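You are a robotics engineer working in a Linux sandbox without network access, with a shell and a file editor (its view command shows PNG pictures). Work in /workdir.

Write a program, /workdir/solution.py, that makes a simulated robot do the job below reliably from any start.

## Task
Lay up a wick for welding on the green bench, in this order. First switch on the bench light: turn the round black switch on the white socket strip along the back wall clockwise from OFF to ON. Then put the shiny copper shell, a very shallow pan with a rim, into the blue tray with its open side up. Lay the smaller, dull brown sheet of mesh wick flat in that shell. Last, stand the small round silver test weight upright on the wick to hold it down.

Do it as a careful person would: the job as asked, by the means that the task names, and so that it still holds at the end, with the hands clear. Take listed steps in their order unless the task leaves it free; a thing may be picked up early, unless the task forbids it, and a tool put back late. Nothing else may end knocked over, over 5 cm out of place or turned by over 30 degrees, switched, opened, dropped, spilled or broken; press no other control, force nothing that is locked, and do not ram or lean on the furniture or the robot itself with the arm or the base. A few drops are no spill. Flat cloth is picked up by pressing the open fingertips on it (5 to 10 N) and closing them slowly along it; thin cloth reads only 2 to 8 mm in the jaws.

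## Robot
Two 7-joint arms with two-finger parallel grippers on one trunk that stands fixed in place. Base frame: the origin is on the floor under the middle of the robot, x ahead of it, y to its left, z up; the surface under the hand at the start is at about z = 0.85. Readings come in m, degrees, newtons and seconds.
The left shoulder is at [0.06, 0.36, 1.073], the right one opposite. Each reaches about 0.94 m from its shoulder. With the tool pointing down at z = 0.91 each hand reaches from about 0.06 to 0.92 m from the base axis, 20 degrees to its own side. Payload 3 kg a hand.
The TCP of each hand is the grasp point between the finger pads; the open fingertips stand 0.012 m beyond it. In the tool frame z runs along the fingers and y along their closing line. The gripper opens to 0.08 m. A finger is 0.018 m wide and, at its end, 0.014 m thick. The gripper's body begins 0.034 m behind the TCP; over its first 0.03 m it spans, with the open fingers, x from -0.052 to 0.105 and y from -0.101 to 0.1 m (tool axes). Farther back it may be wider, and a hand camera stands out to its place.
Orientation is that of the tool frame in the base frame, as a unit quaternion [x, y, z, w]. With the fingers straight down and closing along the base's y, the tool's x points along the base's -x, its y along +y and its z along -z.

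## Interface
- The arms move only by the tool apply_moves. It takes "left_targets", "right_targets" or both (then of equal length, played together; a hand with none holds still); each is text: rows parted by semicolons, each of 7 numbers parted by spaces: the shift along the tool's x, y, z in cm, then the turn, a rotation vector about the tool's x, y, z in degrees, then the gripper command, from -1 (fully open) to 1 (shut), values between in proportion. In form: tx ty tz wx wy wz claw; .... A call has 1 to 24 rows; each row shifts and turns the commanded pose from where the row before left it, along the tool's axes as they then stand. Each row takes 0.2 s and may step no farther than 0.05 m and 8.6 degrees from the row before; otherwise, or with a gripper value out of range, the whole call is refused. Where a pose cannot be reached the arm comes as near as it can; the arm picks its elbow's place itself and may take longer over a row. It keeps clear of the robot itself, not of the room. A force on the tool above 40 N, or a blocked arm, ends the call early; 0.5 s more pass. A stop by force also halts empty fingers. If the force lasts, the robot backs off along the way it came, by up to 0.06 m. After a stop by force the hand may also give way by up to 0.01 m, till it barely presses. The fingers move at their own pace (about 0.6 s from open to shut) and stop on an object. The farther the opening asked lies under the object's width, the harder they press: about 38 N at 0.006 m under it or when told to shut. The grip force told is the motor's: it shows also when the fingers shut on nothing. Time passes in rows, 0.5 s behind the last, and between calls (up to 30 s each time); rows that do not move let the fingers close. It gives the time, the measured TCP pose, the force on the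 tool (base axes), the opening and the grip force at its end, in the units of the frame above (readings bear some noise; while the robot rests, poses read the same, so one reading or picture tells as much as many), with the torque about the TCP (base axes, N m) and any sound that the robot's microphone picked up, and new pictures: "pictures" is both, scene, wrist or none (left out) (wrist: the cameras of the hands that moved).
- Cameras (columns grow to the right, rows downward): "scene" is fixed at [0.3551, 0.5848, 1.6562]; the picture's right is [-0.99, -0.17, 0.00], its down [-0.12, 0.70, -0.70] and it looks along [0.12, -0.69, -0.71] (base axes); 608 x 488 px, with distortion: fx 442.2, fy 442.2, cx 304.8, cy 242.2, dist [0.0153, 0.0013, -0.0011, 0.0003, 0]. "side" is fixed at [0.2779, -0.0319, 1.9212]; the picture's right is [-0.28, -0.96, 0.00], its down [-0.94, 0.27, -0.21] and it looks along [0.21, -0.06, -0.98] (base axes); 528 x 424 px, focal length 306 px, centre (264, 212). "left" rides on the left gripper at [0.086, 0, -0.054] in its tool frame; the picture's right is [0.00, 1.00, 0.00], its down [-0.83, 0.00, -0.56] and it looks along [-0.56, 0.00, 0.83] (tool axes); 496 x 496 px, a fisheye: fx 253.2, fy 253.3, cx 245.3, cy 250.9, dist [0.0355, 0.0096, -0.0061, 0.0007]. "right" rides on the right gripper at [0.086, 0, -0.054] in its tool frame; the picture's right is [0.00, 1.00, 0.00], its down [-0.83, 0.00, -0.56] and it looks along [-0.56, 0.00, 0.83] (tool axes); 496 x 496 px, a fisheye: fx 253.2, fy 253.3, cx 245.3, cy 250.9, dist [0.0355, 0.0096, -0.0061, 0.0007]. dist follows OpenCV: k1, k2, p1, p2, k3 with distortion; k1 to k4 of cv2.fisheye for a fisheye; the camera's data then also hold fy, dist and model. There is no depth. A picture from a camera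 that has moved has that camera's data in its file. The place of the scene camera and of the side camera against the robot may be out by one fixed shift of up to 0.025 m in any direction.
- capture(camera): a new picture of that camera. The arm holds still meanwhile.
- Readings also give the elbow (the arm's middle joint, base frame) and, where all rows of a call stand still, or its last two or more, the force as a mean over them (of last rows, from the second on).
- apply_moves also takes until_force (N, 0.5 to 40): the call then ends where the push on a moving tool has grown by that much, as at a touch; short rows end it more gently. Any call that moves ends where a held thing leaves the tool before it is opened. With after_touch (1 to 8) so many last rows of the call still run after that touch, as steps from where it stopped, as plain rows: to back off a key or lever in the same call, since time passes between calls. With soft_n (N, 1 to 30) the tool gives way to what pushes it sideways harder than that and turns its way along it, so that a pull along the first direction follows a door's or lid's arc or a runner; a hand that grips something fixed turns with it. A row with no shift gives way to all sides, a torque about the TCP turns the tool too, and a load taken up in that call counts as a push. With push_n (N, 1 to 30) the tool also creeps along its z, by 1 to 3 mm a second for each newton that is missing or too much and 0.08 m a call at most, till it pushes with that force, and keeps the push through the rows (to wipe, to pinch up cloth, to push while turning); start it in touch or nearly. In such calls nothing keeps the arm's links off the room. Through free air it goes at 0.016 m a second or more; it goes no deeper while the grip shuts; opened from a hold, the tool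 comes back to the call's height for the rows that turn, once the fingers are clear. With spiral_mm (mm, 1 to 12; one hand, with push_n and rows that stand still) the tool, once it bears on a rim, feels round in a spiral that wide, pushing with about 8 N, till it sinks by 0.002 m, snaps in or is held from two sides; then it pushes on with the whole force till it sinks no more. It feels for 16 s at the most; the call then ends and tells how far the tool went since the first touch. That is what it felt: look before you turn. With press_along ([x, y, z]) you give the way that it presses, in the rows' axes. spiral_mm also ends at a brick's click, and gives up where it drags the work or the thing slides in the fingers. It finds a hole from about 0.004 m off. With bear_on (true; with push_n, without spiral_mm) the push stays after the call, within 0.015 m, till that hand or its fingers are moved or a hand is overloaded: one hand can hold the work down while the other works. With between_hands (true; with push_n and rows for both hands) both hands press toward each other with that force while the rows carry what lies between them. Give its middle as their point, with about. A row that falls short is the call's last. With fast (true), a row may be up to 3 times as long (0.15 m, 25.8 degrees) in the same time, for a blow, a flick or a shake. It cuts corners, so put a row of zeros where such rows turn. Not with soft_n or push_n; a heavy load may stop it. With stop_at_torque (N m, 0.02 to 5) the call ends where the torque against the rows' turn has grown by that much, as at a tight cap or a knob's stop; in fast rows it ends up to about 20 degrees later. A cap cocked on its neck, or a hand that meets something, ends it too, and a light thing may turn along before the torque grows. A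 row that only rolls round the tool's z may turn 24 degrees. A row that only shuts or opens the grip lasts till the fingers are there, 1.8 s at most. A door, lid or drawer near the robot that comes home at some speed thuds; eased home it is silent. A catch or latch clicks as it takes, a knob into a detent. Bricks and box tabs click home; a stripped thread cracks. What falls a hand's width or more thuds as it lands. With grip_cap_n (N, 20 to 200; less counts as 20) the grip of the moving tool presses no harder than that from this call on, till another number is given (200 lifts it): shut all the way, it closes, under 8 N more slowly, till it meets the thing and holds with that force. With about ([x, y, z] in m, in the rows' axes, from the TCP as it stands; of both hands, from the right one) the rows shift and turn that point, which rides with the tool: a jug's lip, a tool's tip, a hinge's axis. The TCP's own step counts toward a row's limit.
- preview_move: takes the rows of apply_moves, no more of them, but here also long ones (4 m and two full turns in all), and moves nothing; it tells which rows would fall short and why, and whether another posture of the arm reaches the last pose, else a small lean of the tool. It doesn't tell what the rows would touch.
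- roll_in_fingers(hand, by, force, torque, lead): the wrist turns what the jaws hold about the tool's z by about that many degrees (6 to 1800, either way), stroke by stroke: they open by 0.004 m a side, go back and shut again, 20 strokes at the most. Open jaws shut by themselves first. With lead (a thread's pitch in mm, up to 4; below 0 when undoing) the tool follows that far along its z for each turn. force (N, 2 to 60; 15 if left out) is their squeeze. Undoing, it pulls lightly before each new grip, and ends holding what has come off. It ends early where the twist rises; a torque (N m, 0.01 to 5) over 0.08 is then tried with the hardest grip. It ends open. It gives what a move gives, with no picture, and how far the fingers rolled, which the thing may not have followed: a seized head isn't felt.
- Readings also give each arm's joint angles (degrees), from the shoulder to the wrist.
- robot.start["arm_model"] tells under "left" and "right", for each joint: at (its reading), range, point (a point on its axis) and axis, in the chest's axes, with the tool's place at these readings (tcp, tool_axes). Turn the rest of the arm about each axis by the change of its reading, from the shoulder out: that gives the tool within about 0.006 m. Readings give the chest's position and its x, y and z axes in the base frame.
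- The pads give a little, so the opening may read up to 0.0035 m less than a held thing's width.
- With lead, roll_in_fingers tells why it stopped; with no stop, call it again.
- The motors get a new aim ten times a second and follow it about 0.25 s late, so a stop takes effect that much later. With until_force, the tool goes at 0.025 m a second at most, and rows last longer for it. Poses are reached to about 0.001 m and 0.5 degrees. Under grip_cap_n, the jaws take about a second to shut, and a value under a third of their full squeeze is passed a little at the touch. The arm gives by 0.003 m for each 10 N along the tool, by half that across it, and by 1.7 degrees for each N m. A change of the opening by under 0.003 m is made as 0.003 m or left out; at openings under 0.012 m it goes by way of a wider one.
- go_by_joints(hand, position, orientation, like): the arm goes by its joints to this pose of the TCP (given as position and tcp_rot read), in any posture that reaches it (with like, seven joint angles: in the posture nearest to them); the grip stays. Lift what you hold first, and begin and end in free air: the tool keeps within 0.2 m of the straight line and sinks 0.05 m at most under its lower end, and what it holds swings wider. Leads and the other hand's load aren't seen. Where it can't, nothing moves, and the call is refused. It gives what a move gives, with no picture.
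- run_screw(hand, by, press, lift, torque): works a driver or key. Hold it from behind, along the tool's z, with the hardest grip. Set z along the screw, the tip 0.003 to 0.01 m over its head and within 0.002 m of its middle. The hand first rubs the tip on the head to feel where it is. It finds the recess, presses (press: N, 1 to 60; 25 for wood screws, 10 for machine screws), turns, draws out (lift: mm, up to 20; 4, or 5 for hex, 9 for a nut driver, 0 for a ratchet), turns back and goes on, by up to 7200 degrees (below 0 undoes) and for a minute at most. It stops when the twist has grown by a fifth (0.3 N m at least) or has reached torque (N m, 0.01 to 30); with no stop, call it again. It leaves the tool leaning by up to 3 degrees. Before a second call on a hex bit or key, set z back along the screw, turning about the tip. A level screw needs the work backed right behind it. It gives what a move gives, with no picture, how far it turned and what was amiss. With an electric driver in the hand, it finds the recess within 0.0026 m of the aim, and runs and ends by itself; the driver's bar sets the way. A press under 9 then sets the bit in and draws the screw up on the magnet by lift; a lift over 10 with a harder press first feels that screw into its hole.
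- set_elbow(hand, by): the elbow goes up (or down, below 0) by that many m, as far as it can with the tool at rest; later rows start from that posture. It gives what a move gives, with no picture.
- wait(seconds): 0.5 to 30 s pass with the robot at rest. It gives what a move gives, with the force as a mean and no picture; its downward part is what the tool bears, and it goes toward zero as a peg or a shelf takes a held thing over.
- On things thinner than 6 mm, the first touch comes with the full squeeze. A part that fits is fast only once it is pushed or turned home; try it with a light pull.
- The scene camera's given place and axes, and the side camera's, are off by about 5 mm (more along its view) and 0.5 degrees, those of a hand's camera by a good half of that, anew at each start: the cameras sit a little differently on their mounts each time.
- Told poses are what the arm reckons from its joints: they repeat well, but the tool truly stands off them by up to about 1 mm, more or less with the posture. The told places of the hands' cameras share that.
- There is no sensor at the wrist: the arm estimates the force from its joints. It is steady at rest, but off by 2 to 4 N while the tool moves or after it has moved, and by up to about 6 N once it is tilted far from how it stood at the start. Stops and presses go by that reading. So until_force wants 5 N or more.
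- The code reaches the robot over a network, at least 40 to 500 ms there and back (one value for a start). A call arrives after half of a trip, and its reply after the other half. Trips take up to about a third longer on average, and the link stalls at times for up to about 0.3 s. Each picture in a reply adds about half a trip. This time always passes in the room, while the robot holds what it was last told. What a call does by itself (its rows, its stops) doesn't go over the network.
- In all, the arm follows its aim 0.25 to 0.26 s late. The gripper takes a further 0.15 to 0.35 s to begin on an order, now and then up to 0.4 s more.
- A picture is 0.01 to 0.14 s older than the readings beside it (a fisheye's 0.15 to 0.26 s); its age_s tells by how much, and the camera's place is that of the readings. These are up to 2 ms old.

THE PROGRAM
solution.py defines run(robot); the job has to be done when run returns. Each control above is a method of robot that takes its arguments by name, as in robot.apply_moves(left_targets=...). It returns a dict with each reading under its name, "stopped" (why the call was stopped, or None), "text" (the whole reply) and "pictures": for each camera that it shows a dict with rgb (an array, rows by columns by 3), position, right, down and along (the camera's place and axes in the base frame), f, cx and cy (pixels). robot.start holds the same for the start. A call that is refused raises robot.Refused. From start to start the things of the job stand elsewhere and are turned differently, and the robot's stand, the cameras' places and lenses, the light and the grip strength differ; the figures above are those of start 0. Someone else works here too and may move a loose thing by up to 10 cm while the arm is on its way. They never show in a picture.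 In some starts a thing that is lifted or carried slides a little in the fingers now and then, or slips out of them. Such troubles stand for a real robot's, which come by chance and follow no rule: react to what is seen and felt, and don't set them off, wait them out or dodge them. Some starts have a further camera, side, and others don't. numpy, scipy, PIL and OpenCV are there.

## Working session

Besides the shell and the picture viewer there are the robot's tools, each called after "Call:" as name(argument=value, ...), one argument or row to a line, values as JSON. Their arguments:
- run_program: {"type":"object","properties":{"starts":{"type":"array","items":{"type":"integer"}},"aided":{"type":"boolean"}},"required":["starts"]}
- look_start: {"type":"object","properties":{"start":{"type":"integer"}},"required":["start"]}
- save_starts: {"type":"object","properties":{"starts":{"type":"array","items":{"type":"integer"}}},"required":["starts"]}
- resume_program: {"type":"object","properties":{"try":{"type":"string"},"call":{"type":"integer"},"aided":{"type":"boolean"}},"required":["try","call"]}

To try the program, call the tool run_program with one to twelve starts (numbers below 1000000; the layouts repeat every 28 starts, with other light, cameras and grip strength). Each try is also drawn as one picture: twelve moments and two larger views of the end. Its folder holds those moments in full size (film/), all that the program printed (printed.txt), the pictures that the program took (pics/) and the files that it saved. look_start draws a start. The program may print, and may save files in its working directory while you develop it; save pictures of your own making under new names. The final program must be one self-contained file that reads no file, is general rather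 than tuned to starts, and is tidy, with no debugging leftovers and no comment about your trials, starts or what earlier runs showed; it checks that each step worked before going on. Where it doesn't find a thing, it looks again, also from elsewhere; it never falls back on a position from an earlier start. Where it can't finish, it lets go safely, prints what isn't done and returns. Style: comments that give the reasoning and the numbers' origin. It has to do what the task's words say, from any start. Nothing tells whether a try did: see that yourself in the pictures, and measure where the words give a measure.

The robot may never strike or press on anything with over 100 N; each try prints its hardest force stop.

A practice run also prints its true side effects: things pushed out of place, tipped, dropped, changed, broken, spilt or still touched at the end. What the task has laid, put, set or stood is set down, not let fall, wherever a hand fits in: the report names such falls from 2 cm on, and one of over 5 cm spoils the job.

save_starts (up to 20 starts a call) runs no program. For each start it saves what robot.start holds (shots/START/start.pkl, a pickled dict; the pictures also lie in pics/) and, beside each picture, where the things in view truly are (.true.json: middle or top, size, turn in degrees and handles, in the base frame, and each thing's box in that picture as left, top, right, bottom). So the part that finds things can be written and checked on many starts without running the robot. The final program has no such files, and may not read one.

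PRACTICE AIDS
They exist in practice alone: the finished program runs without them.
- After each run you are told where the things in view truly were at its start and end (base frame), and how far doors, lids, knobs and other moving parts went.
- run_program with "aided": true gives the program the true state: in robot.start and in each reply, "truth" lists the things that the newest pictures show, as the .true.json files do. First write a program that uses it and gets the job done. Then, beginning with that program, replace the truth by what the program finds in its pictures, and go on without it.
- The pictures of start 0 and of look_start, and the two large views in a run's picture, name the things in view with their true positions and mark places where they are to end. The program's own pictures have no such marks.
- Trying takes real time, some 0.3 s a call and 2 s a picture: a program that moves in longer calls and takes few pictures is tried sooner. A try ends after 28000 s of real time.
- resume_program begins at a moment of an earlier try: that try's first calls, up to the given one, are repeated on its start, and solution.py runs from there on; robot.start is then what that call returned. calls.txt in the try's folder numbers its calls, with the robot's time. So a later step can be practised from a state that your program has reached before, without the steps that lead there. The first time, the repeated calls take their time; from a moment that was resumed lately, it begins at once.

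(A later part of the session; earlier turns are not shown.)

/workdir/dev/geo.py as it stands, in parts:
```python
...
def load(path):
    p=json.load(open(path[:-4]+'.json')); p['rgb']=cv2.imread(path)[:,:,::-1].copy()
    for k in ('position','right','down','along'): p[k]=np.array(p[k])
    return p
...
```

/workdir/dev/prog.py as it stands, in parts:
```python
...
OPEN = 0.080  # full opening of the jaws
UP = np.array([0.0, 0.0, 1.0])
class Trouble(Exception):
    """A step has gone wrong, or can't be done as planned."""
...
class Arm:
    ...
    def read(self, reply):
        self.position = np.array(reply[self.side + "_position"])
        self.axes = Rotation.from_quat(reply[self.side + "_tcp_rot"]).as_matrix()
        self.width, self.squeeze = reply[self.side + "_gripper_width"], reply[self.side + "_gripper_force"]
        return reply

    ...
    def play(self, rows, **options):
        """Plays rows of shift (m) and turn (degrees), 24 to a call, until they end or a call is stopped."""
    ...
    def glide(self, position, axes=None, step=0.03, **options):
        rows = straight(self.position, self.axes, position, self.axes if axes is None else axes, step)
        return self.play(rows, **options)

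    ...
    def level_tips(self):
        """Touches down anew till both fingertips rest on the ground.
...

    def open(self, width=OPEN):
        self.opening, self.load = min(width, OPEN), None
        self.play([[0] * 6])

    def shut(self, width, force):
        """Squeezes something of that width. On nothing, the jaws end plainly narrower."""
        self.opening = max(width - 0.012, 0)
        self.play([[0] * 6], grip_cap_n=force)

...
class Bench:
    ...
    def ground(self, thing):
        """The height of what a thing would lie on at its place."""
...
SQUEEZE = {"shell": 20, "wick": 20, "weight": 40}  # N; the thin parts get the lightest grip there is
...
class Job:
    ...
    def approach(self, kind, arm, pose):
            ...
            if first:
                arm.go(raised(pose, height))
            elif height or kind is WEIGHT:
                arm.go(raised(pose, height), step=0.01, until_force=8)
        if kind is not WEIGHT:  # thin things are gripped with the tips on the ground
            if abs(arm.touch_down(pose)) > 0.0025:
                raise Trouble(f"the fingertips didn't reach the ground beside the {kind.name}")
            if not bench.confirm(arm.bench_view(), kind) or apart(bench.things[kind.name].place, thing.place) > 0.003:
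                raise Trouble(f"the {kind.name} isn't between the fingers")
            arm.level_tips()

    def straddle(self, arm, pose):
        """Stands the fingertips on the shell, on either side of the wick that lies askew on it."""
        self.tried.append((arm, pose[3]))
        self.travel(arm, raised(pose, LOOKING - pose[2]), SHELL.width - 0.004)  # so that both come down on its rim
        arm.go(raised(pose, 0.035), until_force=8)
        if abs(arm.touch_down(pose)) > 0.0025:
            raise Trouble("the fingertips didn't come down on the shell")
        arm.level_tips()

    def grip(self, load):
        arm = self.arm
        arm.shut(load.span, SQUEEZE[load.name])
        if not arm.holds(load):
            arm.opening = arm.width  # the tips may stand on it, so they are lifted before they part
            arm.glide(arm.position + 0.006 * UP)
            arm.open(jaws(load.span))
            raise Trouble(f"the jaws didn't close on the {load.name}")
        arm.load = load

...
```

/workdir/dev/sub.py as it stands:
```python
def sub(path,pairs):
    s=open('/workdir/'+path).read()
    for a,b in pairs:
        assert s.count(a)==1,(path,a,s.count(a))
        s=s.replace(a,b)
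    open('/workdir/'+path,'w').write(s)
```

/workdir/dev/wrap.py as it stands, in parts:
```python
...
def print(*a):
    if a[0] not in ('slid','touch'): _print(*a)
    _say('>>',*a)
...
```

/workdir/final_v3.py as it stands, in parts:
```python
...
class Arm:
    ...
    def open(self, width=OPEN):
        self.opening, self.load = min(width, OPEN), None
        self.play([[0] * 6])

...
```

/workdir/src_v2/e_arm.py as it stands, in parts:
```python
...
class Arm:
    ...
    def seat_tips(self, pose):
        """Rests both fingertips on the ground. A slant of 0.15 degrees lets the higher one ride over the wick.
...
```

Call:
run_program(
  starts=[4,13,15,18,20,3],
  aided=true,
)

```text
start 4: the program ran to its end; ended at 1178 s after 666 calls; force stops 0; side effects: none; picture: runs/064_start4/film.png
truly, at the start (base frame, m): wick bench light switch middle [0.929, 0.03, 1.05], turned to 0.0 degrees (shut 0.0, open 90.0); clean shell middle [0.427, -0.253, 0.852], turned 73.0 degrees; wick tray top [0.501, 0.073, 0.854], turned -65.0 degrees; mesh wick middle [0.28, 0.131, 0.851], turned -72.0 degrees; test weight middle [0.473, 0.249, 0.872], turned 20.0 degrees; spot welder lever middle [0.674, -0.451, 1.172], turned to -0.0 degrees (shut 0.0, open 75.0); spot welder ram middle [0.635, -0.4, 1.049], slid to -0.0 (shut 0.0, open 0.04); spot welder power switch middle [0.548, -0.17, 0.91], turned to 0.0 degrees (shut 0.0, open 90.0); mesh roll middle [0.76, -0.041, 1.6], turned -87.0 degrees; wick tray middle [0.501, 0.073, 0.864], turned -65.0 degrees; mesh roll middle [0.76, 0.066, 1.6], turned -90.0 degrees
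truly, at the end (base frame, m): wick bench light switch middle [0.929, 0.03, 1.05], turned to 0.0 degrees (shut 0.0, open 90.0); clean shell middle [0.427, -0.253, 0.852], turned 73.0 degrees; wick tray top [0.501, 0.073, 0.854], turned -65.0 degrees; mesh wick middle [0.278, 0.141, 0.851], turned -80.0 degrees; test weight middle [0.473, 0.249, 0.872], turned 20.0 degrees; wick tray middle [0.501, 0.073, 0.864], turned -65.0 degrees; spot welder power switch middle [0.548, -0.17, 0.91], turned to 0.0 degrees (shut 0.0, open 90.0); contact thermometer middle [0.375, 0.814, 0.862], turned 70.0 degrees
truly, parts that move: wick bench light switch turns from 0 (shut) to 90 (open) degrees: 0 at the start, 0 to 0 on the way, 0 at the end; spot welder lever turns from 0 (shut) to 75 (open) degrees: -0 at the start, -0 to -0 on the way, -0 at the end; spot welder ram slides from 0 (shut) to 40 (open) mm: -0 at the start, -0 to -0 on the way, -0 at the end; spot welder power switch turns from 0 (shut) to 90 (open) degrees: 0 at the start, 0 to 0 on the way, 0 at the end

start 13: the program ran to its end; ended at 1177 s after 776 calls; force stops 5, the hardest at 40 N; side effects: none; picture: runs/064_start13/film.png
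truly, at the start (base frame, m): wick bench light switch middle [0.929, -0.07, 1.05], turned to 0.0 degrees (shut 0.0, open 90.0); clean shell middle [0.431, -0.046, 0.852], turned -173.0 degrees; wick tray top [0.489, 0.166, 0.854], turned 89.0 degrees; mesh wick middle [0.409, -0.184, 0.851], turned -103.0 degrees; test weight middle [0.497, 0.023, 0.872], turned 18.0 degrees; spot welder power switch middle [0.548, -0.27, 0.91], turned to 0.0 degrees (shut 0.0, open 90.0); spot welder ram middle [0.635, -0.5, 1.049], slid to -0.0 (shut 0.0, open 0.04); spot welder lever middle [0.674, -0.551, 1.172], turned to -0.0 degrees (shut 0.0, open 75.0); wick tray middle [0.489, 0.166, 0.864], turned 89.0 degrees; powder can middle [0.764, -0.249, 1.574], turned -88.0 degrees
truly, at the end (base frame, m): wick bench light switch middle [0.929, -0.07, 1.05], turned to 0.0 degrees (shut 0.0, open 90.0); clean shell middle [0.431, -0.046, 0.852], turned -173.0 degrees; wick tray top [0.489, 0.166, 0.854], turned 89.0 degrees; mesh wick middle [0.409, -0.184, 0.851], turned -112.0 degrees; test weight middle [0.497, 0.023, 0.872], turned 18.0 degrees; spot welder power switch middle [0.548, -0.27, 0.91], turned to 0.0 degrees (shut 0.0, open 90.0); wick tray middle [0.489, 0.166, 0.864], turned 89.0 degrees; contact thermometer middle [0.375, 0.714, 0.862], turned 70.0 degrees; spot welder ram middle [0.635, -0.5, 1.049], slid to -0.0 (shut 0.0, open 0.04)
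truly, parts that move: wick bench light switch turns from 0 (shut) to 90 (open) degrees: 0 at the start, 0 to 0 on the way, 0 at the end; spot welder power switch turns from 0 (shut) to 90 (open) degrees: 0 at the start, 0 to 0 on the way, 0 at the end; spot welder ram slides from 0 (shut) to 40 (open) mm: -0 at the start, -0 to -0 on the way, -0 at the end; spot welder lever turns from 0 (shut) to 75 (open) degrees: -0 at the start, -0 to -0 on the way, -0 at the end

start 15: the program ran to its end; ended at 1200 s after 773 calls; force stops 6, the hardest at 40 N; side effects: none; picture: runs/064_start15/film.png
truly, at the start (base frame, m): wick bench light switch middle [0.929, -0.02, 1.05], turned to 0.0 degrees (shut 0.0, open 90.0); clean shell middle [0.277, -0.155, 0.852], turned 100.0 degrees; wick tray top [0.487, 0.16, 0.854], turned 167.0 degrees; mesh wick middle [0.329, -0.054, 0.851], turned 44.0 degrees; test weight middle [0.323, 0.024, 0.872], turned 168.0 degrees; spot welder lever middle [0.673, -0.501, 1.172], turned to -0.0 degrees (shut 0.0, open 75.0); spot welder ram middle [0.635, -0.45, 1.049], slid to -0.0 (shut 0.0, open 0.04); spot welder power switch middle [0.548, -0.22, 0.91], turned to 0.0 degrees (shut 0.0, open 90.0); wick tray middle [0.487, 0.16, 0.864], turned 167.0 degrees
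truly, at the end (base frame, m): wick bench light switch middle [0.929, -0.02, 1.05], turned to 0.0 degrees (shut 0.0, open 90.0); clean shell middle [0.277, -0.155, 0.852], turned 100.0 degrees; wick tray top [0.487, 0.16, 0.854], turned 167.0 degrees; mesh wick middle [0.328, -0.061, 0.851], turned 45.0 degrees; test weight middle [0.323, 0.024, 0.872], turned 168.0 degrees; wick bench shells drawer middle [0.437, 0.024, 0.638], slid to 0.0 (shut 0.0, open 0.384); wick tray middle [0.487, 0.16, 0.864], turned 167.0 degrees; spot welder power switch middle [0.548, -0.22, 0.91], turned to 0.0 degrees (shut 0.0, open 90.0); contact thermometer middle [0.375, 0.764, 0.862], turned 70.0 degrees; wick bench powder drawer middle [0.437, 0.024, 0.44], slid to 0.0 (shut 0.0, open 0.384)
truly, parts that move: wick bench light switch turns from 0 (shut) to 90 (open) degrees: 0 at the start, 0 to 0 on the way, 0 at the end; spot welder lever turns from 0 (shut) to 75 (open) degrees: -0 at the start, -0 to -0 on the way, -0 at the end; spot welder ram slides from 0 (shut) to 40 (open) mm: -0 at the start, -0 to -0 on the way, -0 at the end; spot welder power switch turns from 0 (shut) to 90 (open) degrees: 0 at the start, 0 to 0 on the way, 0 at the end; wick bench shells drawer slides from 0 (shut) to 384 (open) mm: 0 at the start, 0 to 0 on the way, 0 at the end; wick bench powder drawer slides from 0 (shut) to 384 (open) mm: 0 at the start, 0 to 0 on the way, 0 at the end

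start 18: the program ran to its end; ended at 1163 s after 644 calls; force stops 0; side effects: none; picture: runs/064_start18/film.png
truly, at the start (base frame, m): wick bench light switch middle [0.929, -0.07, 1.05], turned to 0.0 degrees (shut 0.0, open 90.0); clean shell middle [0.342, -0.387, 0.852], turned -129.0 degrees; wick tray top [0.469, 0.029, 0.854], turned 115.0 degrees; mesh wick middle [0.357, -0.218, 0.851], turned -98.0 degrees; test weight middle [0.304, 0.139, 0.872], turned 173.0 degrees; spot welder ram middle [0.635, -0.5, 1.049], slid to -0.0 (shut 0.0, open 0.04); spot welder power switch middle [0.548, -0.27, 0.91], turned to 0.0 degrees (shut 0.0, open 90.0); spot welder lever middle [0.673, -0.551, 1.172], turned to -0.0 degrees (shut 0.0, open 75.0); powder can middle [0.765, -0.369, 1.574], turned -92.0 degrees; wick tray middle [0.469, 0.029, 0.864], turned 115.0 degrees
truly, at the end (base frame, m): wick bench light switch middle [0.929, -0.07, 1.05], turned to 0.0 degrees (shut 0.0, open 90.0); clean shell middle [0.342, -0.387, 0.852], turned -129.0 degrees; wick tray top [0.469, 0.029, 0.854], turned 115.0 degrees; mesh wick middle [0.361, -0.218, 0.851], turned -94.0 degrees; test weight middle [0.304, 0.139, 0.872], turned 173.0 degrees; spot welder power switch middle [0.548, -0.27, 0.91], turned to 0.0 degrees (shut 0.0, open 90.0); wick tray middle [0.469, 0.029, 0.864], turned 115.0 degrees; wick bench shells drawer middle [0.437, -0.026, 0.638], slid to 0.0 (shut 0.0, open 0.384); spot welder lever middle [0.673, -0.551, 1.172], turned to -0.0 degrees (shut 0.0, open 75.0); spot welder ram middle [0.635, -0.5, 1.049], slid to -0.0 (shut 0.0, open 0.04); hand brush middle [0.29, -0.861, 0.889], turned 90.0 degrees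; powder spoon middle [0.39, -0.78, 0.857], turned -10.0 degrees
truly, parts that move: wick bench light switch turns from 0 (shut) to 90 (open) degrees: 0 at the start, 0 to 0 on the way, 0 at the end; spot welder ram slides from 0 (shut) to 40 (open) mm: -0 at the start, -0 to -0 on the way, -0 at the end; spot welder power switch turns from 0 (shut) to 90 (open) degrees: 0 at the start, 0 to 0 on the way, 0 at the end; spot welder lever turns from 0 (shut) to 75 (open) degrees: -0 at the start, -0 to -0 on the way, -0 at the end; wick bench shells drawer slides from 0 (shut) to 384 (open) mm: 0 at the start, 0 to 0 on the way, 0 at the end

start 20: the program ran to its end; ended at 1326 s after 740 calls; force stops 0; side effects: none; picture: runs/064_start20/film.png
truly, at the start (base frame, m): wick bench light switch middle [0.929, -0.07, 1.05], turned to 0.0 degrees (shut 0.0, open 90.0); clean shell middle [0.343, -0.42, 0.852], turned 67.0 degrees; wick tray top [0.5, -0.049, 0.855], turned -80.0 degrees; mesh wick middle [0.324, -0.175, 0.851], turned 134.0 degrees; test weight middle [0.391, 0.186, 0.872], turned 91.0 degrees; spot welder ram middle [0.635, -0.5, 1.049], slid to -0.0 (shut 0.0, open 0.04); spot welder power switch middle [0.548, -0.27, 0.91], turned to 0.0 degrees (shut 0.0, open 90.0); spot welder lever middle [0.674, -0.551, 1.172], turned to -0.0 degrees (shut 0.0, open 75.0); wick tray middle [0.5, -0.049, 0.865], turned -80.0 degrees
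truly, at the end (base frame, m): wick bench light switch middle [0.929, -0.07, 1.05], turned to 0.0 degrees (shut 0.0, open 90.0); clean shell middle [0.343, -0.42, 0.852], turned 67.0 degrees; wick tray top [0.5, -0.049, 0.855], turned -80.0 degrees; mesh wick middle [0.327, -0.176, 0.851], turned 130.0 degrees; test weight middle [0.391, 0.186, 0.872], turned 91.0 degrees; wick tray middle [0.5, -0.049, 0.865], turned -80.0 degrees; spot welder power switch middle [0.548, -0.27, 0.91], turned to 0.0 degrees (shut 0.0, open 90.0); wick bench shells drawer middle [0.437, -0.026, 0.638], slid to 0.0 (shut 0.0, open 0.384); spot welder lever middle [0.674, -0.551, 1.172], turned to -0.0 degrees (shut 0.0, open 75.0); spot welder ram middle [0.635, -0.5, 1.049], slid to -0.0 (shut 0.0, open 0.04); hand brush middle [0.29, -0.861, 0.889], turned 90.0 degrees; powder spoon middle [0.39, -0.78, 0.857], turned -10.0 degrees
truly, parts that move: wick bench light switch turns from 0 (shut) to 90 (open) degrees: 0 at the start, 0 to 0 on the way, 0 at the end; spot welder ram slides from 0 (shut) to 40 (open) mm: -0 at the start, -0 to -0 on the way, -0 at the end; spot welder power switch turns from 0 (shut) to 90 (open) degrees: 0 at the start, 0 to 0 on the way, 0 at the end; spot welder lever turns from 0 (shut) to 75 (open) degrees: -0 at the start, -0 to -0 on the way, -0 at the end; wick bench shells drawer slides from 0 (shut) to 384 (open) mm: 0 at the start, 0 to 0 on the way, 0 at the end

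start 3: the program ran to its end; ended at 1115 s after 635 calls; force stops 1, the hardest at 40 N; side effects: none; picture: runs/064_start3/film.png
truly, at the start (base frame, m): wick bench light switch middle [0.929, 0.03, 1.05], turned to 0.0 degrees (shut 0.0, open 90.0); clean shell middle [0.272, -0.128, 0.852], turned -73.0 degrees; wick tray top [0.505, 0.053, 0.854], turned -169.0 degrees; mesh wick middle [0.398, 0.278, 0.851], turned -86.0 degrees; test weight middle [0.266, 0.095, 0.872], turned -140.0 degrees; spot welder lever middle [0.673, -0.451, 1.172], turned to -0.0 degrees (shut 0.0, open 75.0); spot welder ram middle [0.635, -0.4, 1.049], slid to -0.0 (shut 0.0, open 0.04); spot welder power switch middle [0.548, -0.17, 0.91], turned to 0.0 degrees (shut 0.0, open 90.0)
truly, at the end (base frame, m): wick bench light switch middle [0.929, 0.03, 1.05], turned to 0.0 degrees (shut 0.0, open 90.0); clean shell middle [0.272, -0.128, 0.852], turned -73.0 degrees; wick tray top [0.505, 0.053, 0.854], turned -169.0 degrees; mesh wick middle [0.387, 0.276, 0.851], turned -87.0 degrees; test weight middle [0.266, 0.095, 0.872], turned -140.0 degrees; wick tray middle [0.505, 0.053, 0.864], turned -169.0 degrees; wick bench shells drawer middle [0.437, 0.074, 0.638], slid to 0.0 (shut 0.0, open 0.384); contact thermometer middle [0.375, 0.814, 0.862], turned 70.0 degrees
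truly, parts that move: wick bench light switch turns from 0 (shut) to 90 (open) degrees: 0 at the start, 0 to 0 on the way, 0 at the end; spot welder lever turns from 0 (shut) to 75 (open) degrees: -0 at the start, -0 to -0 on the way, -0 at the end; spot welder ram slides from 0 (shut) to 40 (open) mm: -0 at the start, -0 to -0 on the way, -0 at the end; spot welder power switch turns from 0 (shut) to 90 (open) degrees: 0 at the start, 0 to 0 on the way, 0 at the end; wick bench shells drawer slides from 0 (shut) to 384 (open) mm: 0 at the start, 0 to 0 on the way, 0 at the end
```

```bash
cd /workdir && cp final_v3.py solution.py; for d in runs/064_*; do echo -n "$d: "; grep "^RES" $d/trace.txt | awk '{n[$2]++; ok[$2]+=$3; st[$2]+=$4; cl[$2]+=$5} END{split("A P Q R T",M," "); for(i=1;i<=5;i++){m=M[i]; printf "%s %d(%d)/%d s%d; ", m, ok[m], cl[m], n[m], st[m]}; print ""}'; done; cat runs/064_*/trace.txt | grep "^RES" | awk '{n[$2]++; ok[$2]+=$3; st[$2]+=$4; cl[$2]+=$5} END{for(m in n) printf "%s %d(%d)/%d s%d; ", m, ok[m], cl[m], n[m], st[m]; print ""}'; cat runs/064_*/trace.txt | grep "^RES . 0" | sort | head -60
```

```text
runs/064_start13: A 12(12)/14 s1; P 14(14)/14 s1; Q 12(14)/14 s3; R 11(11)/14 s1; T 14(14)/14 s0; 
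runs/064_start15: A 14(14)/14 s0; P 14(14)/14 s1; Q 14(14)/14 s0; R 11(11)/14 s2; T 12(14)/14 s0; 
runs/064_start18: A 13(14)/14 s0; P 14(14)/14 s0; Q 14(14)/14 s0; R 13(13)/14 s1; T 12(13)/14 s0; 
runs/064_start20: A 14(14)/14 s0; P 14(14)/14 s0; Q 14(14)/14 s0; R 13(13)/14 s0; T 13(14)/14 s0; 
runs/064_start3: A 12(14)/14 s0; P 13(14)/14 s1; Q 13(14)/14 s0; R 12(12)/14 s2; T 13(14)/14 s0; 
runs/064_start4: A 14(14)/14 s0; P 13(14)/14 s0; Q 12(14)/14 s0; R 13(14)/14 s0; T 12(12)/14 s0; 
A 79(82)/84 s1; P 82(84)/84 s3; Q 79(84)/84 s3; R 73(74)/84 s6; T 76(81)/84 s0; 
RES A 0 0 0 0.4 0.08 0.08 1.2 43.9 1.5 0
RES A 0 0 1 0.3 0.00 -0.00 0.5 55.1 0.3 3
RES A 0 0 1 0.3 0.10 0.56 1.0 55.1 0.4 0
RES A 0 0 1 0.4 0.08 0.09 1.1 55.2 0.5 0
RES A 0 1 0 0.4 0.12 0.34 2.2 43.9 1.6 0
RES P 0 0 1 0.2 -0.02 -0.16 1.6 55.1 0.1 5
RES P 0 0 1 0.2 0.00 0.00 3.1 55.1 0.2 6
RES Q 0 0 1 -0.1 0.00 0.00 6.5 55.1 0.1 0
RES Q 0 0 1 0.1 0.00 0.00 7.6 55.1 0.0 5
RES Q 0 0 1 0.2 -0.02 0.16 8.1 55.0 0.2 0
RES Q 0 0 1 0.2 0.00 0.00 3.8 55.1 0.2 1
RES Q 0 1 1 0.2 -0.07 -0.09 11.0 55.0 0.3 0
RES R 0 0 0 0.3 -0.02 0.32 0.7 44.2 1.5 0
RES R 0 0 0 0.4 0.00 -0.00 1.3 43.9 1.6 0
RES R 0 0 0 0.5 -0.01 -0.26 -0.7 45.7 1.6 0
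RES R 0 0 0 0.5 0.07 -0.15 0.9 43.8 1.5 0
RES R 0 0 1 0.3 -0.03 -0.16 0.5 55.1 0.3 0
RES R 0 1 0 0.1 -0.01 0.16 1.3 45.4 1.2 0
RES R 0 1 0 0.2 0.00 0.00 -0.5 45.7 1.6 0
RES R 0 1 0 0.3 0.03 -0.16 2.4 49.0 1.8 0
RES R 0 1 0 0.4 -0.09 -0.21 -0.6 44.4 1.8 0
RES R 0 1 0 0.4 0.06 0.25 2.9 44.1 1.8 0
RES R 0 1 0 0.5 -0.02 0.25 -0.5 44.4 1.6 0
RES T 0 0 0 1.4 0.01 9.50 0.4 44.2 2.8 0
RES T 0 0 0 1.6 0.02 10.37 1.4 43.2 3.1 0
RES T 0 0 0 1.6 0.09 9.81 -0.9 44.5 2.5 0
RES T 0 0 1 1.5 -0.04 9.68 -1.9 55.1 1.9 0
RES T 0 0 1 1.5 -0.05 9.93 1.4 55.1 1.5 0
RES T 0 0 1 1.7 0.06 9.65 0.4 55.1 1.8 0
RES T 0 0 1 1.7 0.07 9.75 1.6 55.1 2.0 0
RES T 0 0 1 1.9 0.09 9.87 1.1 54.9 2.0 0
```

```bash
cd /workdir && cat > solution.py <<'EOF'
import numpy as np
from scipy.spatial.transform import Rotation
def show(r,tag):
    a=Rotation.from_quat(r['right_tcp_rot']).as_matrix()
    w=[t for t in r.get('truth',[]) if 'mesh wick' in str(t.get('name'))]
    print(tag,np.round(r['right_position'][2],4),'sl %.2f %.2f'%(np.degrees(a[2,1]),np.degrees(a[2,0])),'F',r['right_ft_force'][2],'w',r['right_gripper_width'],r['right_gripper_force'],str(r.get('stopped'))[:20],[(t.get('centre')[2],t.get('tilt')) for t in w])
def claw(w): return 1-2*w/0.08
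def run(robot):
    w=0.044
    show(robot.apply_moves(right_targets=f"0 0 0 0 0 0 {claw(0.0575)}",grip_cap_n=20),'near')
    show(robot.apply_moves(right_targets=f"0 0 0.15 0 0 0 {claw(0.0575)}"),'press')
    show(robot.apply_moves(right_targets=f"0 0 0 0 0 0 {claw(w)}",grip_cap_n=20),'shut')
    for d in (1.5,1.5,0,0):
        r=robot.apply_moves(right_targets=f"0 0 {-d} 0 0 0 {claw(w)}"); show(r,'lift')
        if r['stopped']: break
EOF
```

```text
(no output)
```

Call:
resume_program(
  try="058_start16803",
  call=86,
  aided=true,
)

```text
start 16803: the program ran to its end; ended at 159 s after 7 calls; force stops 0; side effects: weld wick is still touched; picture: runs/065_start16803/film.png
truly, at the start (base frame, m): wick bench light switch middle [0.929, 0.03, 1.05], turned to 0.0 degrees (shut 0.0, open 90.0); clean shell middle [0.272, -0.128, 0.852], turned -73.0 degrees; wick tray top [0.505, 0.053, 0.854], turned -169.0 degrees; mesh wick middle [0.398, 0.278, 0.851], turned -86.0 degrees; test weight middle [0.266, 0.095, 0.872], turned -140.0 degrees; spot welder power switch middle [0.548, -0.17, 0.91], turned to 0.0 degrees (shut 0.0, open 90.0); spot welder ram middle [0.635, -0.4, 1.049], slid to -0.0 (shut 0.0, open 0.04); spot welder lever middle [0.673, -0.451, 1.172], turned to -0.0 degrees (shut 0.0, open 75.0); wick tray middle [0.505, 0.053, 0.864], turned -169.0 degrees
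truly, at the end (base frame, m): wick bench light switch middle [0.929, 0.03, 1.05], turned to 90.0 degrees (shut 0.0, open 90.0); clean shell middle [0.484, 0.061, 0.856], turned -79.0 degrees; wick tray top [0.505, 0.053, 0.854], turned -169.0 degrees; mesh wick middle [0.398, 0.278, 0.879], turned -86.0 degrees; test weight middle [0.266, 0.095, 0.872], turned -140.0 degrees; wick tray middle [0.505, 0.053, 0.864], turned -169.0 degrees; wick bench shells drawer middle [0.437, 0.074, 0.638], slid to 0.0 (shut 0.0, open 0.384); contact thermometer middle [0.375, 0.814, 0.862], turned 70.0 degrees
truly, parts that move: wick bench light switch turns from 0 (shut) to 90 (open) degrees: 0 at the start, 0 to 90 on the way, 90 at the end; spot welder power switch turns from 0 (shut) to 90 (open) degrees: 0 at the start, 0 to 0 on the way, 0 at the end; spot welder ram slides from 0 (shut) to 40 (open) mm: -0 at the start, -0 to -0 on the way, -0 at the end; spot welder lever turns from 0 (shut) to 75 (open) degrees: -0 at the start, -0 to -0 on the way, -0 at the end; wick bench shells drawer slides from 0 (shut) to 384 (open) mm: 0 at the start, 0 to 0 on the way, 0 at the end
near 0.862 sl 0.00 0.00 F 1.4 w 0.057 0.1 None [(0.851, 0)]
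press 0.862 sl 0.00 0.00 F 3.7 w 0.057 0.0 None [(0.851, 0)]
shut 0.862 sl -0.01 -0.16 F 5.8 w 0.055 17.4 None [(0.851, 0)]
lift 0.8748 sl 0.00 0.00 F -0.3 w 0.055 17.3 None [(0.864, 0)]
lift 0.8901 sl 0.00 0.00 F 0.2 w 0.055 17.9 None [(0.879, 0)]
lift 0.8903 sl 0.00 0.00 F 0.5 w 0.055 17.5 None [(0.879, 0)]
lift 0.8902 sl 0.00 0.00 F 0.5 w 0.055 17.4 None [(0.879, 0)]
```

```bash
cd /workdir && cp final_v3.py solution.py; cat > dev/t95.py <<'EOF'
import pickle,glob,numpy as np
from scipy.spatial.transform import Rotation as R
for r in sorted(glob.glob('runs/064_*')):
    L=pickle.load(open(r+'/log.pkl','rb'))
    for i,e in enumerate(L[:-3]):
        if e['stopped'] and '40' in e['stopped'] and 'until_force' not in e['kw']:
            s='left' if 'left_targets' in e['kw'] else 'right'
            c=float(e['kw'][s+'_targets'].split()[-1]); w=(1-c)*0.04
            print(r[5:],i,f"ask {w:.4f}",' | '.join(f"z{x[s+'_position'][2]*1000-862:.1f} w{x[s+'_gripper_width']*1000:.1f} F{x[s+'_ft_force'][2]}" for x in L[i-1:i+3]))
EOF
python3 dev/t95.py; grep -n "level_tips" src/*.py; cat dev/sub.py; head -c 1500 dev/x_askew.py
```

```text
064_start13 188 ask 0.0440 z0.4 w58.1 F8.1 | z0.4 w55.0 F-0.6 | z19.9 w55.0 F0.3 | z0.2 w55.0 F1.4
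064_start13 240 ask 0.0440 z0.3 w57.1 F9.1 | z0.3 w55.0 F0.5 | z19.7 w55.0 F1.1 | z0.4 w55.0 F0.6
064_start13 548 ask 0.0440 z0.2 w57.8 F4.4 | z0.2 w55.0 F-0.1 | z20.4 w55.0 F0.5 | z0.4 w55.0 F2.1
064_start13 712 ask 0.0440 z0.2 w58.1 F11.0 | z0.3 w55.0 F0.0 | z20.0 w43.9 F1.2 | z20.1 w70.1 F1.5
064_start13 758 ask 0.0440 z0.3 w70.1 F2.4 | z1.8 w49.0 F4.3 | z21.4 w49.0 F0.1 | z21.6 w70.1 F0.7
064_start15 591 ask 0.0440 z0.3 w58.9 F2.3 | z0.4 w55.7 F1.5 | z20.1 w55.1 F1.0 | z0.2 w55.1 F1.8
064_start3 21 ask 0.0440 z0.0 w57.2 F2.0 | z0.5 w55.1 F-0.1 | z20.1 w55.1 F0.8 | z0.1 w55.1 F2.0
src/e_arm.py:177:    def level_tips(self):
src/h_job.py:233:            arm.level_tips()
src/h_job.py:242:        arm.level_tips()
def sub(path,pairs):
    s=open('/workdir/'+path).read()
    for a,b in pairs:
        assert s.count(a)==1,(path,a,s.count(a))
        s=s.replace(a,b)
    open('/workdir/'+path,'w').write(s)
# practice only: let the wick go askew somewhere over the tray
_N=[2]; _carry=Job.carry; _rng=None
def _c(self,legs):
    global _rng
    arm=self.arm; k=arm.load
    _rng=_rng or np.random.default_rng(int(abs(arm.position[0])*1e6))
    if k is None or k.name!='wick' or _N[0]<=0 or len(legs)<3 or not self.goes_on_stack(k) or self.bench.in_tray(self.in_room(k)): return _carry(self,legs)
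    _N[0]-=1; _carry(self,legs); tray=self.bench.things['tray']
    for _ in range(200):
        p=arm.pose+np.append(tray.axes@[_rng.uniform(-.07,.07),_rng.uniform(-.02,.02),0],_rng.uniform(-90,90))
        if arm.can_take(p) and self.bench.room(np.linspace(arm.pose,p,8),hand_points(0.07,k),'wick').min()>0.004: break
    _carry(self,[(p,0.02)])
    arm.open(k.span+0.01); arm.play([[0]*6]*2)
    t=T(_NM[k.name]); _print('DROP',((p[:3]-self.bench.things['shell'].place)@tray.axes*1000).round()[:2],round(wrap(p[3]-self.bench.things['shell'].yaw,180)),'call',len(_LOG))
    raise Trouble('dropped')
Job.carry=_c
```

```bash
cd /workdir/dev && cat > ed11.py <<'EOF'
from sub import sub
s=open('/workdir/src/e_arm.py').read()
old=s[s.index("    def level_tips(self):"):s.index("    def open(self, width=OPEN):")]
sub('src/e_arm.py',[(old,'''    def seat_tips(self, width):
        """Closes the jaws to within 1.5 mm of a thin plate's width, then presses both tips on the ground.

        A slant of 0.2 degrees would let the higher tip ride over the plate's edge. The arm gives 1.5 mm under 5 N,
        which levels the hand. The press comes last, since pads that close a long way under it catch on the mat.
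        """
        self.opening = width + 0.0015
        self.play([[0] * 6], grip_cap_n=20)
        self.play([[0, 0, 0.0015, 0, 0, 0]])

''')])
sub('src/h_job.py',[
('''                raise Trouble(f"the {kind.name} isn't between the fingers")
            arm.level_tips()
''','''                raise Trouble(f"the {kind.name} isn't between the fingers")
'''),
('''            raise Trouble("the fingertips didn't come down on the shell")
        arm.level_tips()
''','''            raise Trouble("the fingertips didn't come down on the shell")
'''),
('''        arm = self.arm
        arm.shut(load.span, SQUEEZE[load.name])
''','''        arm = self.arm
        if load.name != "weight":
            arm.seat_tips(load.span)
        arm.shut(load.span, SQUEEZE[load.name])
'''),
("arm.glide(arm.position + 0.006 * UP)\n            arm.open(jaws","arm.glide(arm.position + 0.008 * UP)\n            arm.open(jaws"),
])
EOF
python3 ed11.py && cd .. && cat src/z_dbg.py dev/x_askew.py > dev/x_tmp.py && sh dev/build.sh dev/x_tmp.py && python3 -m py_compile solution.py && diff final_v3.py dev/prog.py | wc -l
```

```text
35
```

Call:
run_program(
  starts=[16803,16808,16810,16813,16816,16819],
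  aided=true,
)

```text
start 16803: the program ran to its end; ended at 346 s after 194 calls; force stops 0; side effects: none; picture: runs/066_start16803/film.png
truly, at the start (base frame, m): wick bench light switch middle [0.929, 0.03, 1.05], turned to 0.0 degrees (shut 0.0, open 90.0); clean shell middle [0.272, -0.128, 0.852], turned -73.0 degrees; wick tray top [0.505, 0.053, 0.854], turned -169.0 degrees; mesh wick middle [0.398, 0.278, 0.851], turned -86.0 degrees; test weight middle [0.266, 0.095, 0.872], turned -140.0 degrees; spot welder power switch middle [0.548, -0.17, 0.91], turned to 0.0 degrees (shut 0.0, open 90.0); spot welder ram middle [0.635, -0.4, 1.049], slid to -0.0 (shut 0.0, open 0.04); spot welder lever middle [0.673, -0.451, 1.172], turned to -0.0 degrees (shut 0.0, open 75.0); wick tray middle [0.505, 0.053, 0.864], turned -169.0 degrees
truly, at the end (base frame, m): wick bench light switch middle [0.929, 0.03, 1.05], turned to 90.0 degrees (shut 0.0, open 90.0); clean shell middle [0.485, 0.059, 0.856], turned -79.0 degrees; wick tray top [0.506, 0.05, 0.854], turned -168.0 degrees; mesh wick middle [0.485, 0.06, 0.858], turned -79.0 degrees; test weight middle [0.485, 0.059, 0.881], turned -144.0 degrees; wick tray middle [0.506, 0.05, 0.864], turned -168.0 degrees; spot welder power switch middle [0.548, -0.17, 0.91], turned to 0.0 degrees (shut 0.0, open 90.0); contact thermometer middle [0.375, 0.814, 0.862], turned 70.0 degrees
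truly, parts that move: wick bench light switch turns from 0 (shut) to 90 (open) degrees: 0 at the start, 0 to 90 on the way, 90 at the end; spot welder power switch turns from 0 (shut) to 90 (open) degrees: 0 at the start, 0 to 0 on the way, 0 at the end; spot welder ram slides from 0 (shut) to 40 (open) mm: -0 at the start, -0 to -0 on the way, -0 at the end; spot welder lever turns from 0 (shut) to 75 (open) degrees: -0 at the start, -0 to -0 on the way, -0 at the end; wick bench shells drawer slides from 0 (shut) to 384 (open) mm: 0 at the start, 0 to 0 on the way, 0 at the end
With the shell: the shell slipped out of the fingers
With the wick: the wick slipped out of the fingers
With the wick: the wick isn't under the fingertips
DROP [19.  5.] 86 call 148
With the wick: dropped
With the wick: the wick slipped out of the fingers
END wick [-1.   0.2  2. ] yaw 0 tilt 0 | weight [ 1.  -0.2 23. ] tilt 0 | shell [ 19. -13.  -8.] 0
Done: the light switched on, the shell in the tray, the wick in the shell, the weight upright on the wick

start 16808: the program ran to its end; ended at 284 s after 133 calls; force stops 0; side effects: none; picture: runs/066_start16808/film.png
truly, at the start (base frame, m): wick bench light switch middle [0.929, -0.02, 1.05], turned to 0.0 degrees (shut 0.0, open 90.0); clean shell middle [0.394, -0.194, 0.852], turned -79.0 degrees; wick tray top [0.475, -0.008, 0.854], turned -103.0 degrees; mesh wick middle [0.317, 0.062, 0.851], turned 161.0 degrees; test weight middle [0.263, -0.019, 0.872], turned -31.0 degrees; spot welder ram middle [0.635, -0.45, 1.049], slid to -0.0 (shut 0.0, open 0.04); spot welder lever middle [0.673, -0.501, 1.172], turned to -0.0 degrees (shut 0.0, open 75.0); spot welder power switch middle [0.548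, -0.22, 0.91], turned to 0.0 degrees (shut 0.0, open 90.0); powder can middle [0.765, -0.319, 1.574], turned -92.0 degrees; powder can middle [0.764, -0.435, 1.574], turned -87.0 degrees
truly, at the end (base frame, m): wick bench light switch middle [0.929, -0.02, 1.05], turned to 90.0 degrees (shut 0.0, open 90.0); clean shell middle [0.466, 0.014, 0.856], turned -13.0 degrees; wick tray top [0.475, -0.008, 0.854], turned -103.0 degrees; mesh wick middle [0.467, 0.013, 0.858], turned 168.0 degrees; test weight middle [0.468, 0.013, 0.881], turned -28.0 degrees; wick tray middle [0.475, -0.008, 0.864], turned -103.0 degrees; spot welder power switch middle [0.548, -0.22, 0.91], turned to 0.0 degrees (shut 0.0, open 90.0); spot welder lever middle [0.673, -0.501, 1.172], turned to -0.0 degrees (shut 0.0, open 75.0); spot welder ram middle [0.635, -0.45, 1.049], slid to -0.0 (shut 0.0, open 0.04); hand brush middle [0.29, -0.811, 0.889], turned 90.0 degrees; powder spoon middle [0.39, -0.73, 0.857], turned -10.0 degrees
truly, parts that move: wick bench light switch turns from 0 (shut) to 90 (open) degrees: 0 at the start, 0 to 90 on the way, 90 at the end; spot welder ram slides from 0 (shut) to 40 (open) mm: -0 at the start, -0 to -0 on the way, -0 at the end; spot welder lever turns from 0 (shut) to 75 (open) degrees: -0 at the start, -0 to -0 on the way, -0 at the end; spot welder power switch turns from 0 (shut) to 90 (open) degrees: 0 at the start, 0 to 0 on the way, 0 at the end; wick bench shells drawer slides from 0 (shut) to 384 (open) mm: 0 at the start, 0 to 0 on the way, 0 at the end; wick bench powder drawer slides from 0 (shut) to 384 (open) mm: 0 at the start, 0 to 0 on the way, 0 at the end
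DROP [-33. -15.] -84 call 85
With the wick: dropped
END wick [ 1.2 -0.7  2. ] yaw 1 tilt 0 | weight [ 1.   0.2 23. ] tilt 0 | shell [-19. -14.  -8.] 0
Done: the light switched on, the shell in the tray, the wick in the shell, the weight upright on the wick

start 16810: the program ran to its end; ended at 281 s after 153 calls; force stops 1, the hardest at 40 N; side effects: none; picture: runs/066_start16810/film.png
truly, at the start (base frame, m): wick bench light switch middle [0.929, 0.03, 1.05], turned to 0.0 degrees (shut 0.0, open 90.0); clean shell middle [0.5, -0.188, 0.852], turned -108.0 degrees; wick tray top [0.504, 0.062, 0.854], turned -95.0 degrees; mesh wick middle [0.349, -0.101, 0.851], turned -47.0 degrees; test weight middle [0.402, 0.266, 0.872], turned 114.0 degrees; spot welder ram middle [0.635, -0.4, 1.049], slid to -0.0 (shut 0.0, open 0.04); spot welder lever middle [0.673, -0.451, 1.172], turned to -0.0 degrees (shut 0.0, open 75.0); spot welder power switch middle [0.548, -0.17, 0.91], turned to 0.0 degrees (shut 0.0, open 90.0); wick tray middle [0.504, 0.062, 0.864], turned -95.0 degrees; powder can middle [0.764, -0.149, 1.574], turned -88.0 degrees
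truly, at the end (base frame, m): wick bench light switch middle [0.929, 0.03, 1.05], turned to 90.0 degrees (shut 0.0, open 90.0); clean shell middle [0.503, 0.062, 0.856], turned 176.0 degrees; wick tray top [0.504, 0.062, 0.854], turned -95.0 degrees; mesh wick middle [0.502, 0.063, 0.858], turned -5.0 degrees; test weight middle [0.504, 0.062, 0.881], turned 113.0 degrees; wick tray middle [0.504, 0.062, 0.864], turned -95.0 degrees; spot welder power switch middle [0.548, -0.17, 0.91], turned to 0.0 degrees (shut 0.0, open 90.0); contact thermometer middle [0.375, 0.814, 0.862], turned 70.0 degrees
truly, parts that move: wick bench light switch turns from 0 (shut) to 90 (open) degrees: 0 at the start, 0 to 90 on the way, 90 at the end; spot welder ram slides from 0 (shut) to 40 (open) mm: -0 at the start, -0 to -0 on the way, -0 at the end; spot welder lever turns from 0 (shut) to 75 (open) degrees: -0 at the start, -0 to -0 on the way, -0 at the end; spot welder power switch turns from 0 (shut) to 90 (open) degrees: 0 at the start, 0 to 0 on the way, 0 at the end
With the shell: the shell slipped out of the fingers
With the wick: the wick slipped out of the fingers
With the weight: the weight isn't where it was seen
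END wick [ 1.1 -0.9  2. ] yaw -1 tilt 0 | weight [-2.1  0.9 23. ] tilt 0 | shell [ 0. -1. -8.] 0
Done: the light switched on, the shell in the tray, the wick in the shell, the weight upright on the wick

start 16813: the program ran to its end; ended at 262 s after 130 calls; force stops 0; side effects: none; picture: runs/066_start16813/film.png
truly, at the start (base frame, m): wick bench light switch middle [0.929, -0.07, 1.05], turned to 0.0 degrees (shut 0.0, open 90.0); clean shell middle [0.431, -0.046, 0.852], turned -174.0 degrees; wick tray top [0.489, 0.166, 0.854], turned 89.0 degrees; mesh wick middle [0.409, -0.184, 0.851], turned -103.0 degrees; test weight middle [0.497, 0.023, 0.872], turned 18.0 degrees; spot welder power switch middle [0.548, -0.27, 0.91], turned to 0.0 degrees (shut 0.0, open 90.0); wick tray middle [0.489, 0.166, 0.864], turned 89.0 degrees; spot welder ram middle [0.635, -0.5, 1.049], slid to -0.0 (shut 0.0, open 0.04); spot welder lever middle [0.673, -0.551, 1.172], turned to -0.0 degrees (shut 0.0, open 75.0); powder can middle [0.764, -0.249, 1.574], turned -88.0 degrees
truly, at the end (base frame, m): wick bench light switch middle [0.929, -0.07, 1.05], turned to 90.0 degrees (shut 0.0, open 90.0); clean shell middle [0.49, 0.167, 0.856], turned 180.0 degrees; wick tray top [0.489, 0.166, 0.854], turned 89.0 degrees; mesh wick middle [0.49, 0.168, 0.858], turned -2.0 degrees; test weight middle [0.49, 0.168, 0.881], turned 17.0 degrees; wick tray middle [0.489, 0.166, 0.864], turned 89.0 degrees; spot welder lever middle [0.673, -0.551, 1.172], turned to -0.0 degrees (shut 0.0, open 75.0); spot welder ram middle [0.635, -0.5, 1.049], slid to -0.0 (shut 0.0, open 0.04); hand brush middle [0.29, -0.861, 0.889], turned 90.0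 degrees; spot welder power switch middle [0.548, -0.27, 0.91], turned to 0.0 degrees (shut 0.0, open 90.0)
truly, parts that move: wick bench light switch turns from 0 (shut) to 90 (open) degrees: 0 at the start, 0 to 90 on the way, 90 at the end; spot welder power switch turns from 0 (shut) to 90 (open) degrees: 0 at the start, 0 to 0 on the way, 0 at the end; spot welder ram slides from 0 (shut) to 40 (open) mm: -0 at the start, -0 to -0 on the way, -0 at the end; spot welder lever turns from 0 (shut) to 75 (open) degrees: -0 at the start, -0 to -0 on the way, -0 at the end; wick bench shells drawer slides from 0 (shut) to 384 (open) mm: 0 at the start, 0 to 0 on the way, 0 at the end; wick bench powder drawer slides from 0 (shut) to 384 (open) mm: 0 at the start, 0 to 0 on the way, 0 at the end
With the shell: the shell isn't where it was seen
DROP [34. 10.] -2 call 86
With the wick: dropped
END wick [ 0. -1.  2.] yaw -2 tilt 0 | weight [ 0.  0. 23.] tilt 0 | shell [ 1. -1. -8.] 0
Done: the light switched on, the shell in the tray, the wick in the shell, the weight upright on the wick

start 16816: the program ran to its end; ended at 258 s after 139 calls; force stops 0; side effects: none; picture: runs/066_start16816/film.png
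truly, at the start (base frame, m): wick bench light switch middle [0.929, -0.02, 1.05], turned to 0.0 degrees (shut 0.0, open 90.0); clean shell middle [0.434, -0.219, 0.852], turned -64.0 degrees; wick tray top [0.44, 0.011, 0.854], turned 108.0 degrees; mesh wick middle [0.271, 0.063, 0.851], turned 60.0 degrees; test weight middle [0.321, 0.2, 0.872], turned 84.0 degrees; spot welder lever middle [0.674, -0.501, 1.172], turned to -0.0 degrees (shut 0.0, open 75.0); spot welder ram middle [0.635, -0.45, 1.049], slid to -0.0 (shut 0.0, open 0.04); spot welder power switch middle [0.548, -0.22, 0.91], turned to 0.0 degrees (shut 0.0, open 90.0); mesh roll middle [0.759, 0.12, 1.6], turned -91.0 degrees
truly, at the end (base frame, m): wick bench light switch middle [0.929, -0.02, 1.05], turned to 90.0 degrees (shut 0.0, open 90.0); clean shell middle [0.441, 0.014, 0.856], turned -73.0 degrees; wick tray top [0.44, 0.011, 0.854], turned 108.0 degrees; mesh wick middle [0.441, 0.014, 0.858], turned 108.0 degrees; test weight middle [0.443, 0.016, 0.881], turned 84.0 degrees; wick tray middle [0.44, 0.011, 0.864], turned 108.0 degrees; spot welder power switch middle [0.548, -0.22, 0.91], turned to 0.0 degrees (shut 0.0, open 90.0); contact thermometer middle [0.375, 0.764, 0.862], turned 70.0 degrees
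truly, parts that move: wick bench light switch turns from 0 (shut) to 90 (open) degrees: 0 at the start, 0 to 90 on the way, 90 at the end; spot welder lever turns from 0 (shut) to 75 (open) degrees: -0 at the start, -0 to -0 on the way, -0 at the end; spot welder ram slides from 0 (shut) to 40 (open) mm: -0 at the start, -0 to -0 on the way, -0 at the end; spot welder power switch turns from 0 (shut) to 90 (open) degrees: 0 at the start, 0 to 0 on the way, 0 at the end; wick bench shells drawer slides from 0 (shut) to 384 (open) mm: 0 at the start, 0 to 0 on the way, 0 at the end
DROP [-17.  10.] 53 call 72
With the wick: dropped
With the weight: the weight isn't where it was seen
END wick [0. 0. 2.] yaw 1 tilt 0 | weight [-1.3  2.5 23. ] tilt 0 | shell [ 3. -2. -8.] 0
Done: the light switched on, the shell in the tray, the wick in the shell, the weight upright on the wick

start 16819: the program ran to its end; ended at 478 s after 249 calls; force stops 1, the hardest at 40 N; side effects: none; picture: runs/066_start16819/film.png
truly, at the start (base frame, m): wick bench light switch middle [0.929, -0.07, 1.05], turned to 0.0 degrees (shut 0.0, open 90.0); clean shell middle [0.439, -0.323, 0.852], turned 14.0 degrees; wick tray top [0.505, 0.052, 0.854], turned -122.0 degrees; mesh wick middle [0.321, 0.04, 0.851], turned 14.0 degrees; test weight middle [0.298, 0.17, 0.872], turned -73.0 degrees; spot welder lever middle [0.673, -0.551, 1.172], turned to -0.0 degrees (shut 0.0, open 75.0); spot welder ram middle [0.635, -0.5, 1.049], slid to -0.0 (shut 0.0, open 0.04); spot welder power switch middle [0.548, -0.27, 0.91], turned to 0.0 degrees (shut 0.0, open 90.0); powder can middle [0.764, -0.249, 1.574], turned -88.0 degrees; mesh roll middle [0.76,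 0.07, 1.6], turned -91.0 degrees; wick tray middle [0.505, 0.052, 0.864], turned -122.0 degrees
truly, at the end (base frame, m): wick bench light switch middle [0.929, -0.07, 1.05], turned to 90.0 degrees (shut 0.0, open 90.0); clean shell middle [0.518, 0.083, 0.856], turned -31.0 degrees; wick tray top [0.504, 0.051, 0.854], turned -122.0 degrees; mesh wick middle [0.518, 0.086, 0.858], turned -31.0 degrees; test weight middle [0.518, 0.084, 0.881], turned -75.0 degrees; wick tray middle [0.504, 0.051, 0.864], turned -122.0 degrees; contact thermometer middle [0.375, 0.714, 0.862], turned 70.0 degrees; spot welder power switch middle [0.548, -0.27, 0.91], turned to 0.0 degrees (shut 0.0, open 90.0)
truly, parts that move: wick bench light switch turns from 0 (shut) to 90 (open) degrees: 0 at the start, 0 to 90 on the way, 90 at the end; spot welder lever turns from 0 (shut) to 75 (open) degrees: -0 at the start, -0 to -0 on the way, -0 at the end; spot welder ram slides from 0 (shut) to 40 (open) mm: -0 at the start, -0 to -0 on the way, -0 at the end; spot welder power switch turns from 0 (shut) to 90 (open) degrees: 0 at the start, 0 to 0 on the way, 0 at the end; wick bench shells drawer slides from 0 (shut) to 384 (open) mm: 0 at the start, 0 to 0 on the way, 0 at the end
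DROP [-63. -11.] -11 call 72
With the wick: dropped
With the wick: the wick slipped out of the fingers
With the wick: the wick slipped out of the fingers
END wick [-1.5  2.6  2. ] yaw 0 tilt 0 | weight [ 1.  -1.7 23. ] tilt 0 | shell [-35.  -5.  -8.] 0
Done: the light switched on, the shell in the tray, the wick in the shell, the weight upright on the wick
```

```bash
cd /workdir && for d in runs/066_*; do echo "$d"; grep -E "left the tool|exceed|40 N|above 40" $d/trace.txt | grep -v "until\|grown" | sed -E 's/ q\[[^]]*\]//' | cut -c1-150; done; cp dev/prog.py solution.py; cp dev/prog.py final_v4.py; awk 'length>120' solution.py | wc -l; python3 -m pyflakes solution.py 2>&1 | head -3
```

```text
runs/066_start16803
  [44] 84 apply l [ 0.2719 -0.1269  0.9002] F[ 0 -2  0] w0.0595 stopped in row 4 (left hand): the held thing left the tool; the commanded pose is now 
  [85] 148 apply r [0.483  0.061  0.9006] F[-1  2  0] w0.0490 stopped in row 14 (right hand): the held thing left the tool; the commanded pose is now 
  [169] 300 apply l [0.4838 0.059  0.9007] F[0 0 1] w0.0503 stopped in row 13 (left hand): the held thing left the tool; the commanded pose is now the
runs/066_start16808
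runs/066_start16810
  [56] 113 apply r [ 0.4344 -0.2068  0.8619] F[1 1 2] w0.0696 stopped in row 1 (right hand): the force on the tool passed its limit at 40 N (the readi
  [109] 206 apply l [0.5033 0.0631 0.9005] F[-1  1  0] w0.0493 stopped in row 18 (left hand): the held thing left the tool; the commanded pose is now 
runs/066_start16813
runs/066_start16816
runs/066_start16819
  [44] 88 apply r [ 0.4393 -0.3221  0.8623] F[ 0  1 -1] w0.0691 stopped in row 1 (right hand): the force on the tool passed its limit at 40 N (the rea
  [113] 217 apply l [0.4954 0.0113 0.9007] F[-1  0  0] w0.0504 stopped in row 5 (left hand): the held thing left the tool; the commanded pose is now t
  [173] 328 apply l [0.5185 0.0849 0.9006] F[0 2 0] w0.0504 stopped in row 15 (left hand): the held thing left the tool; the commanded pose is now the
0
python3.13: No module named pyflakes
```

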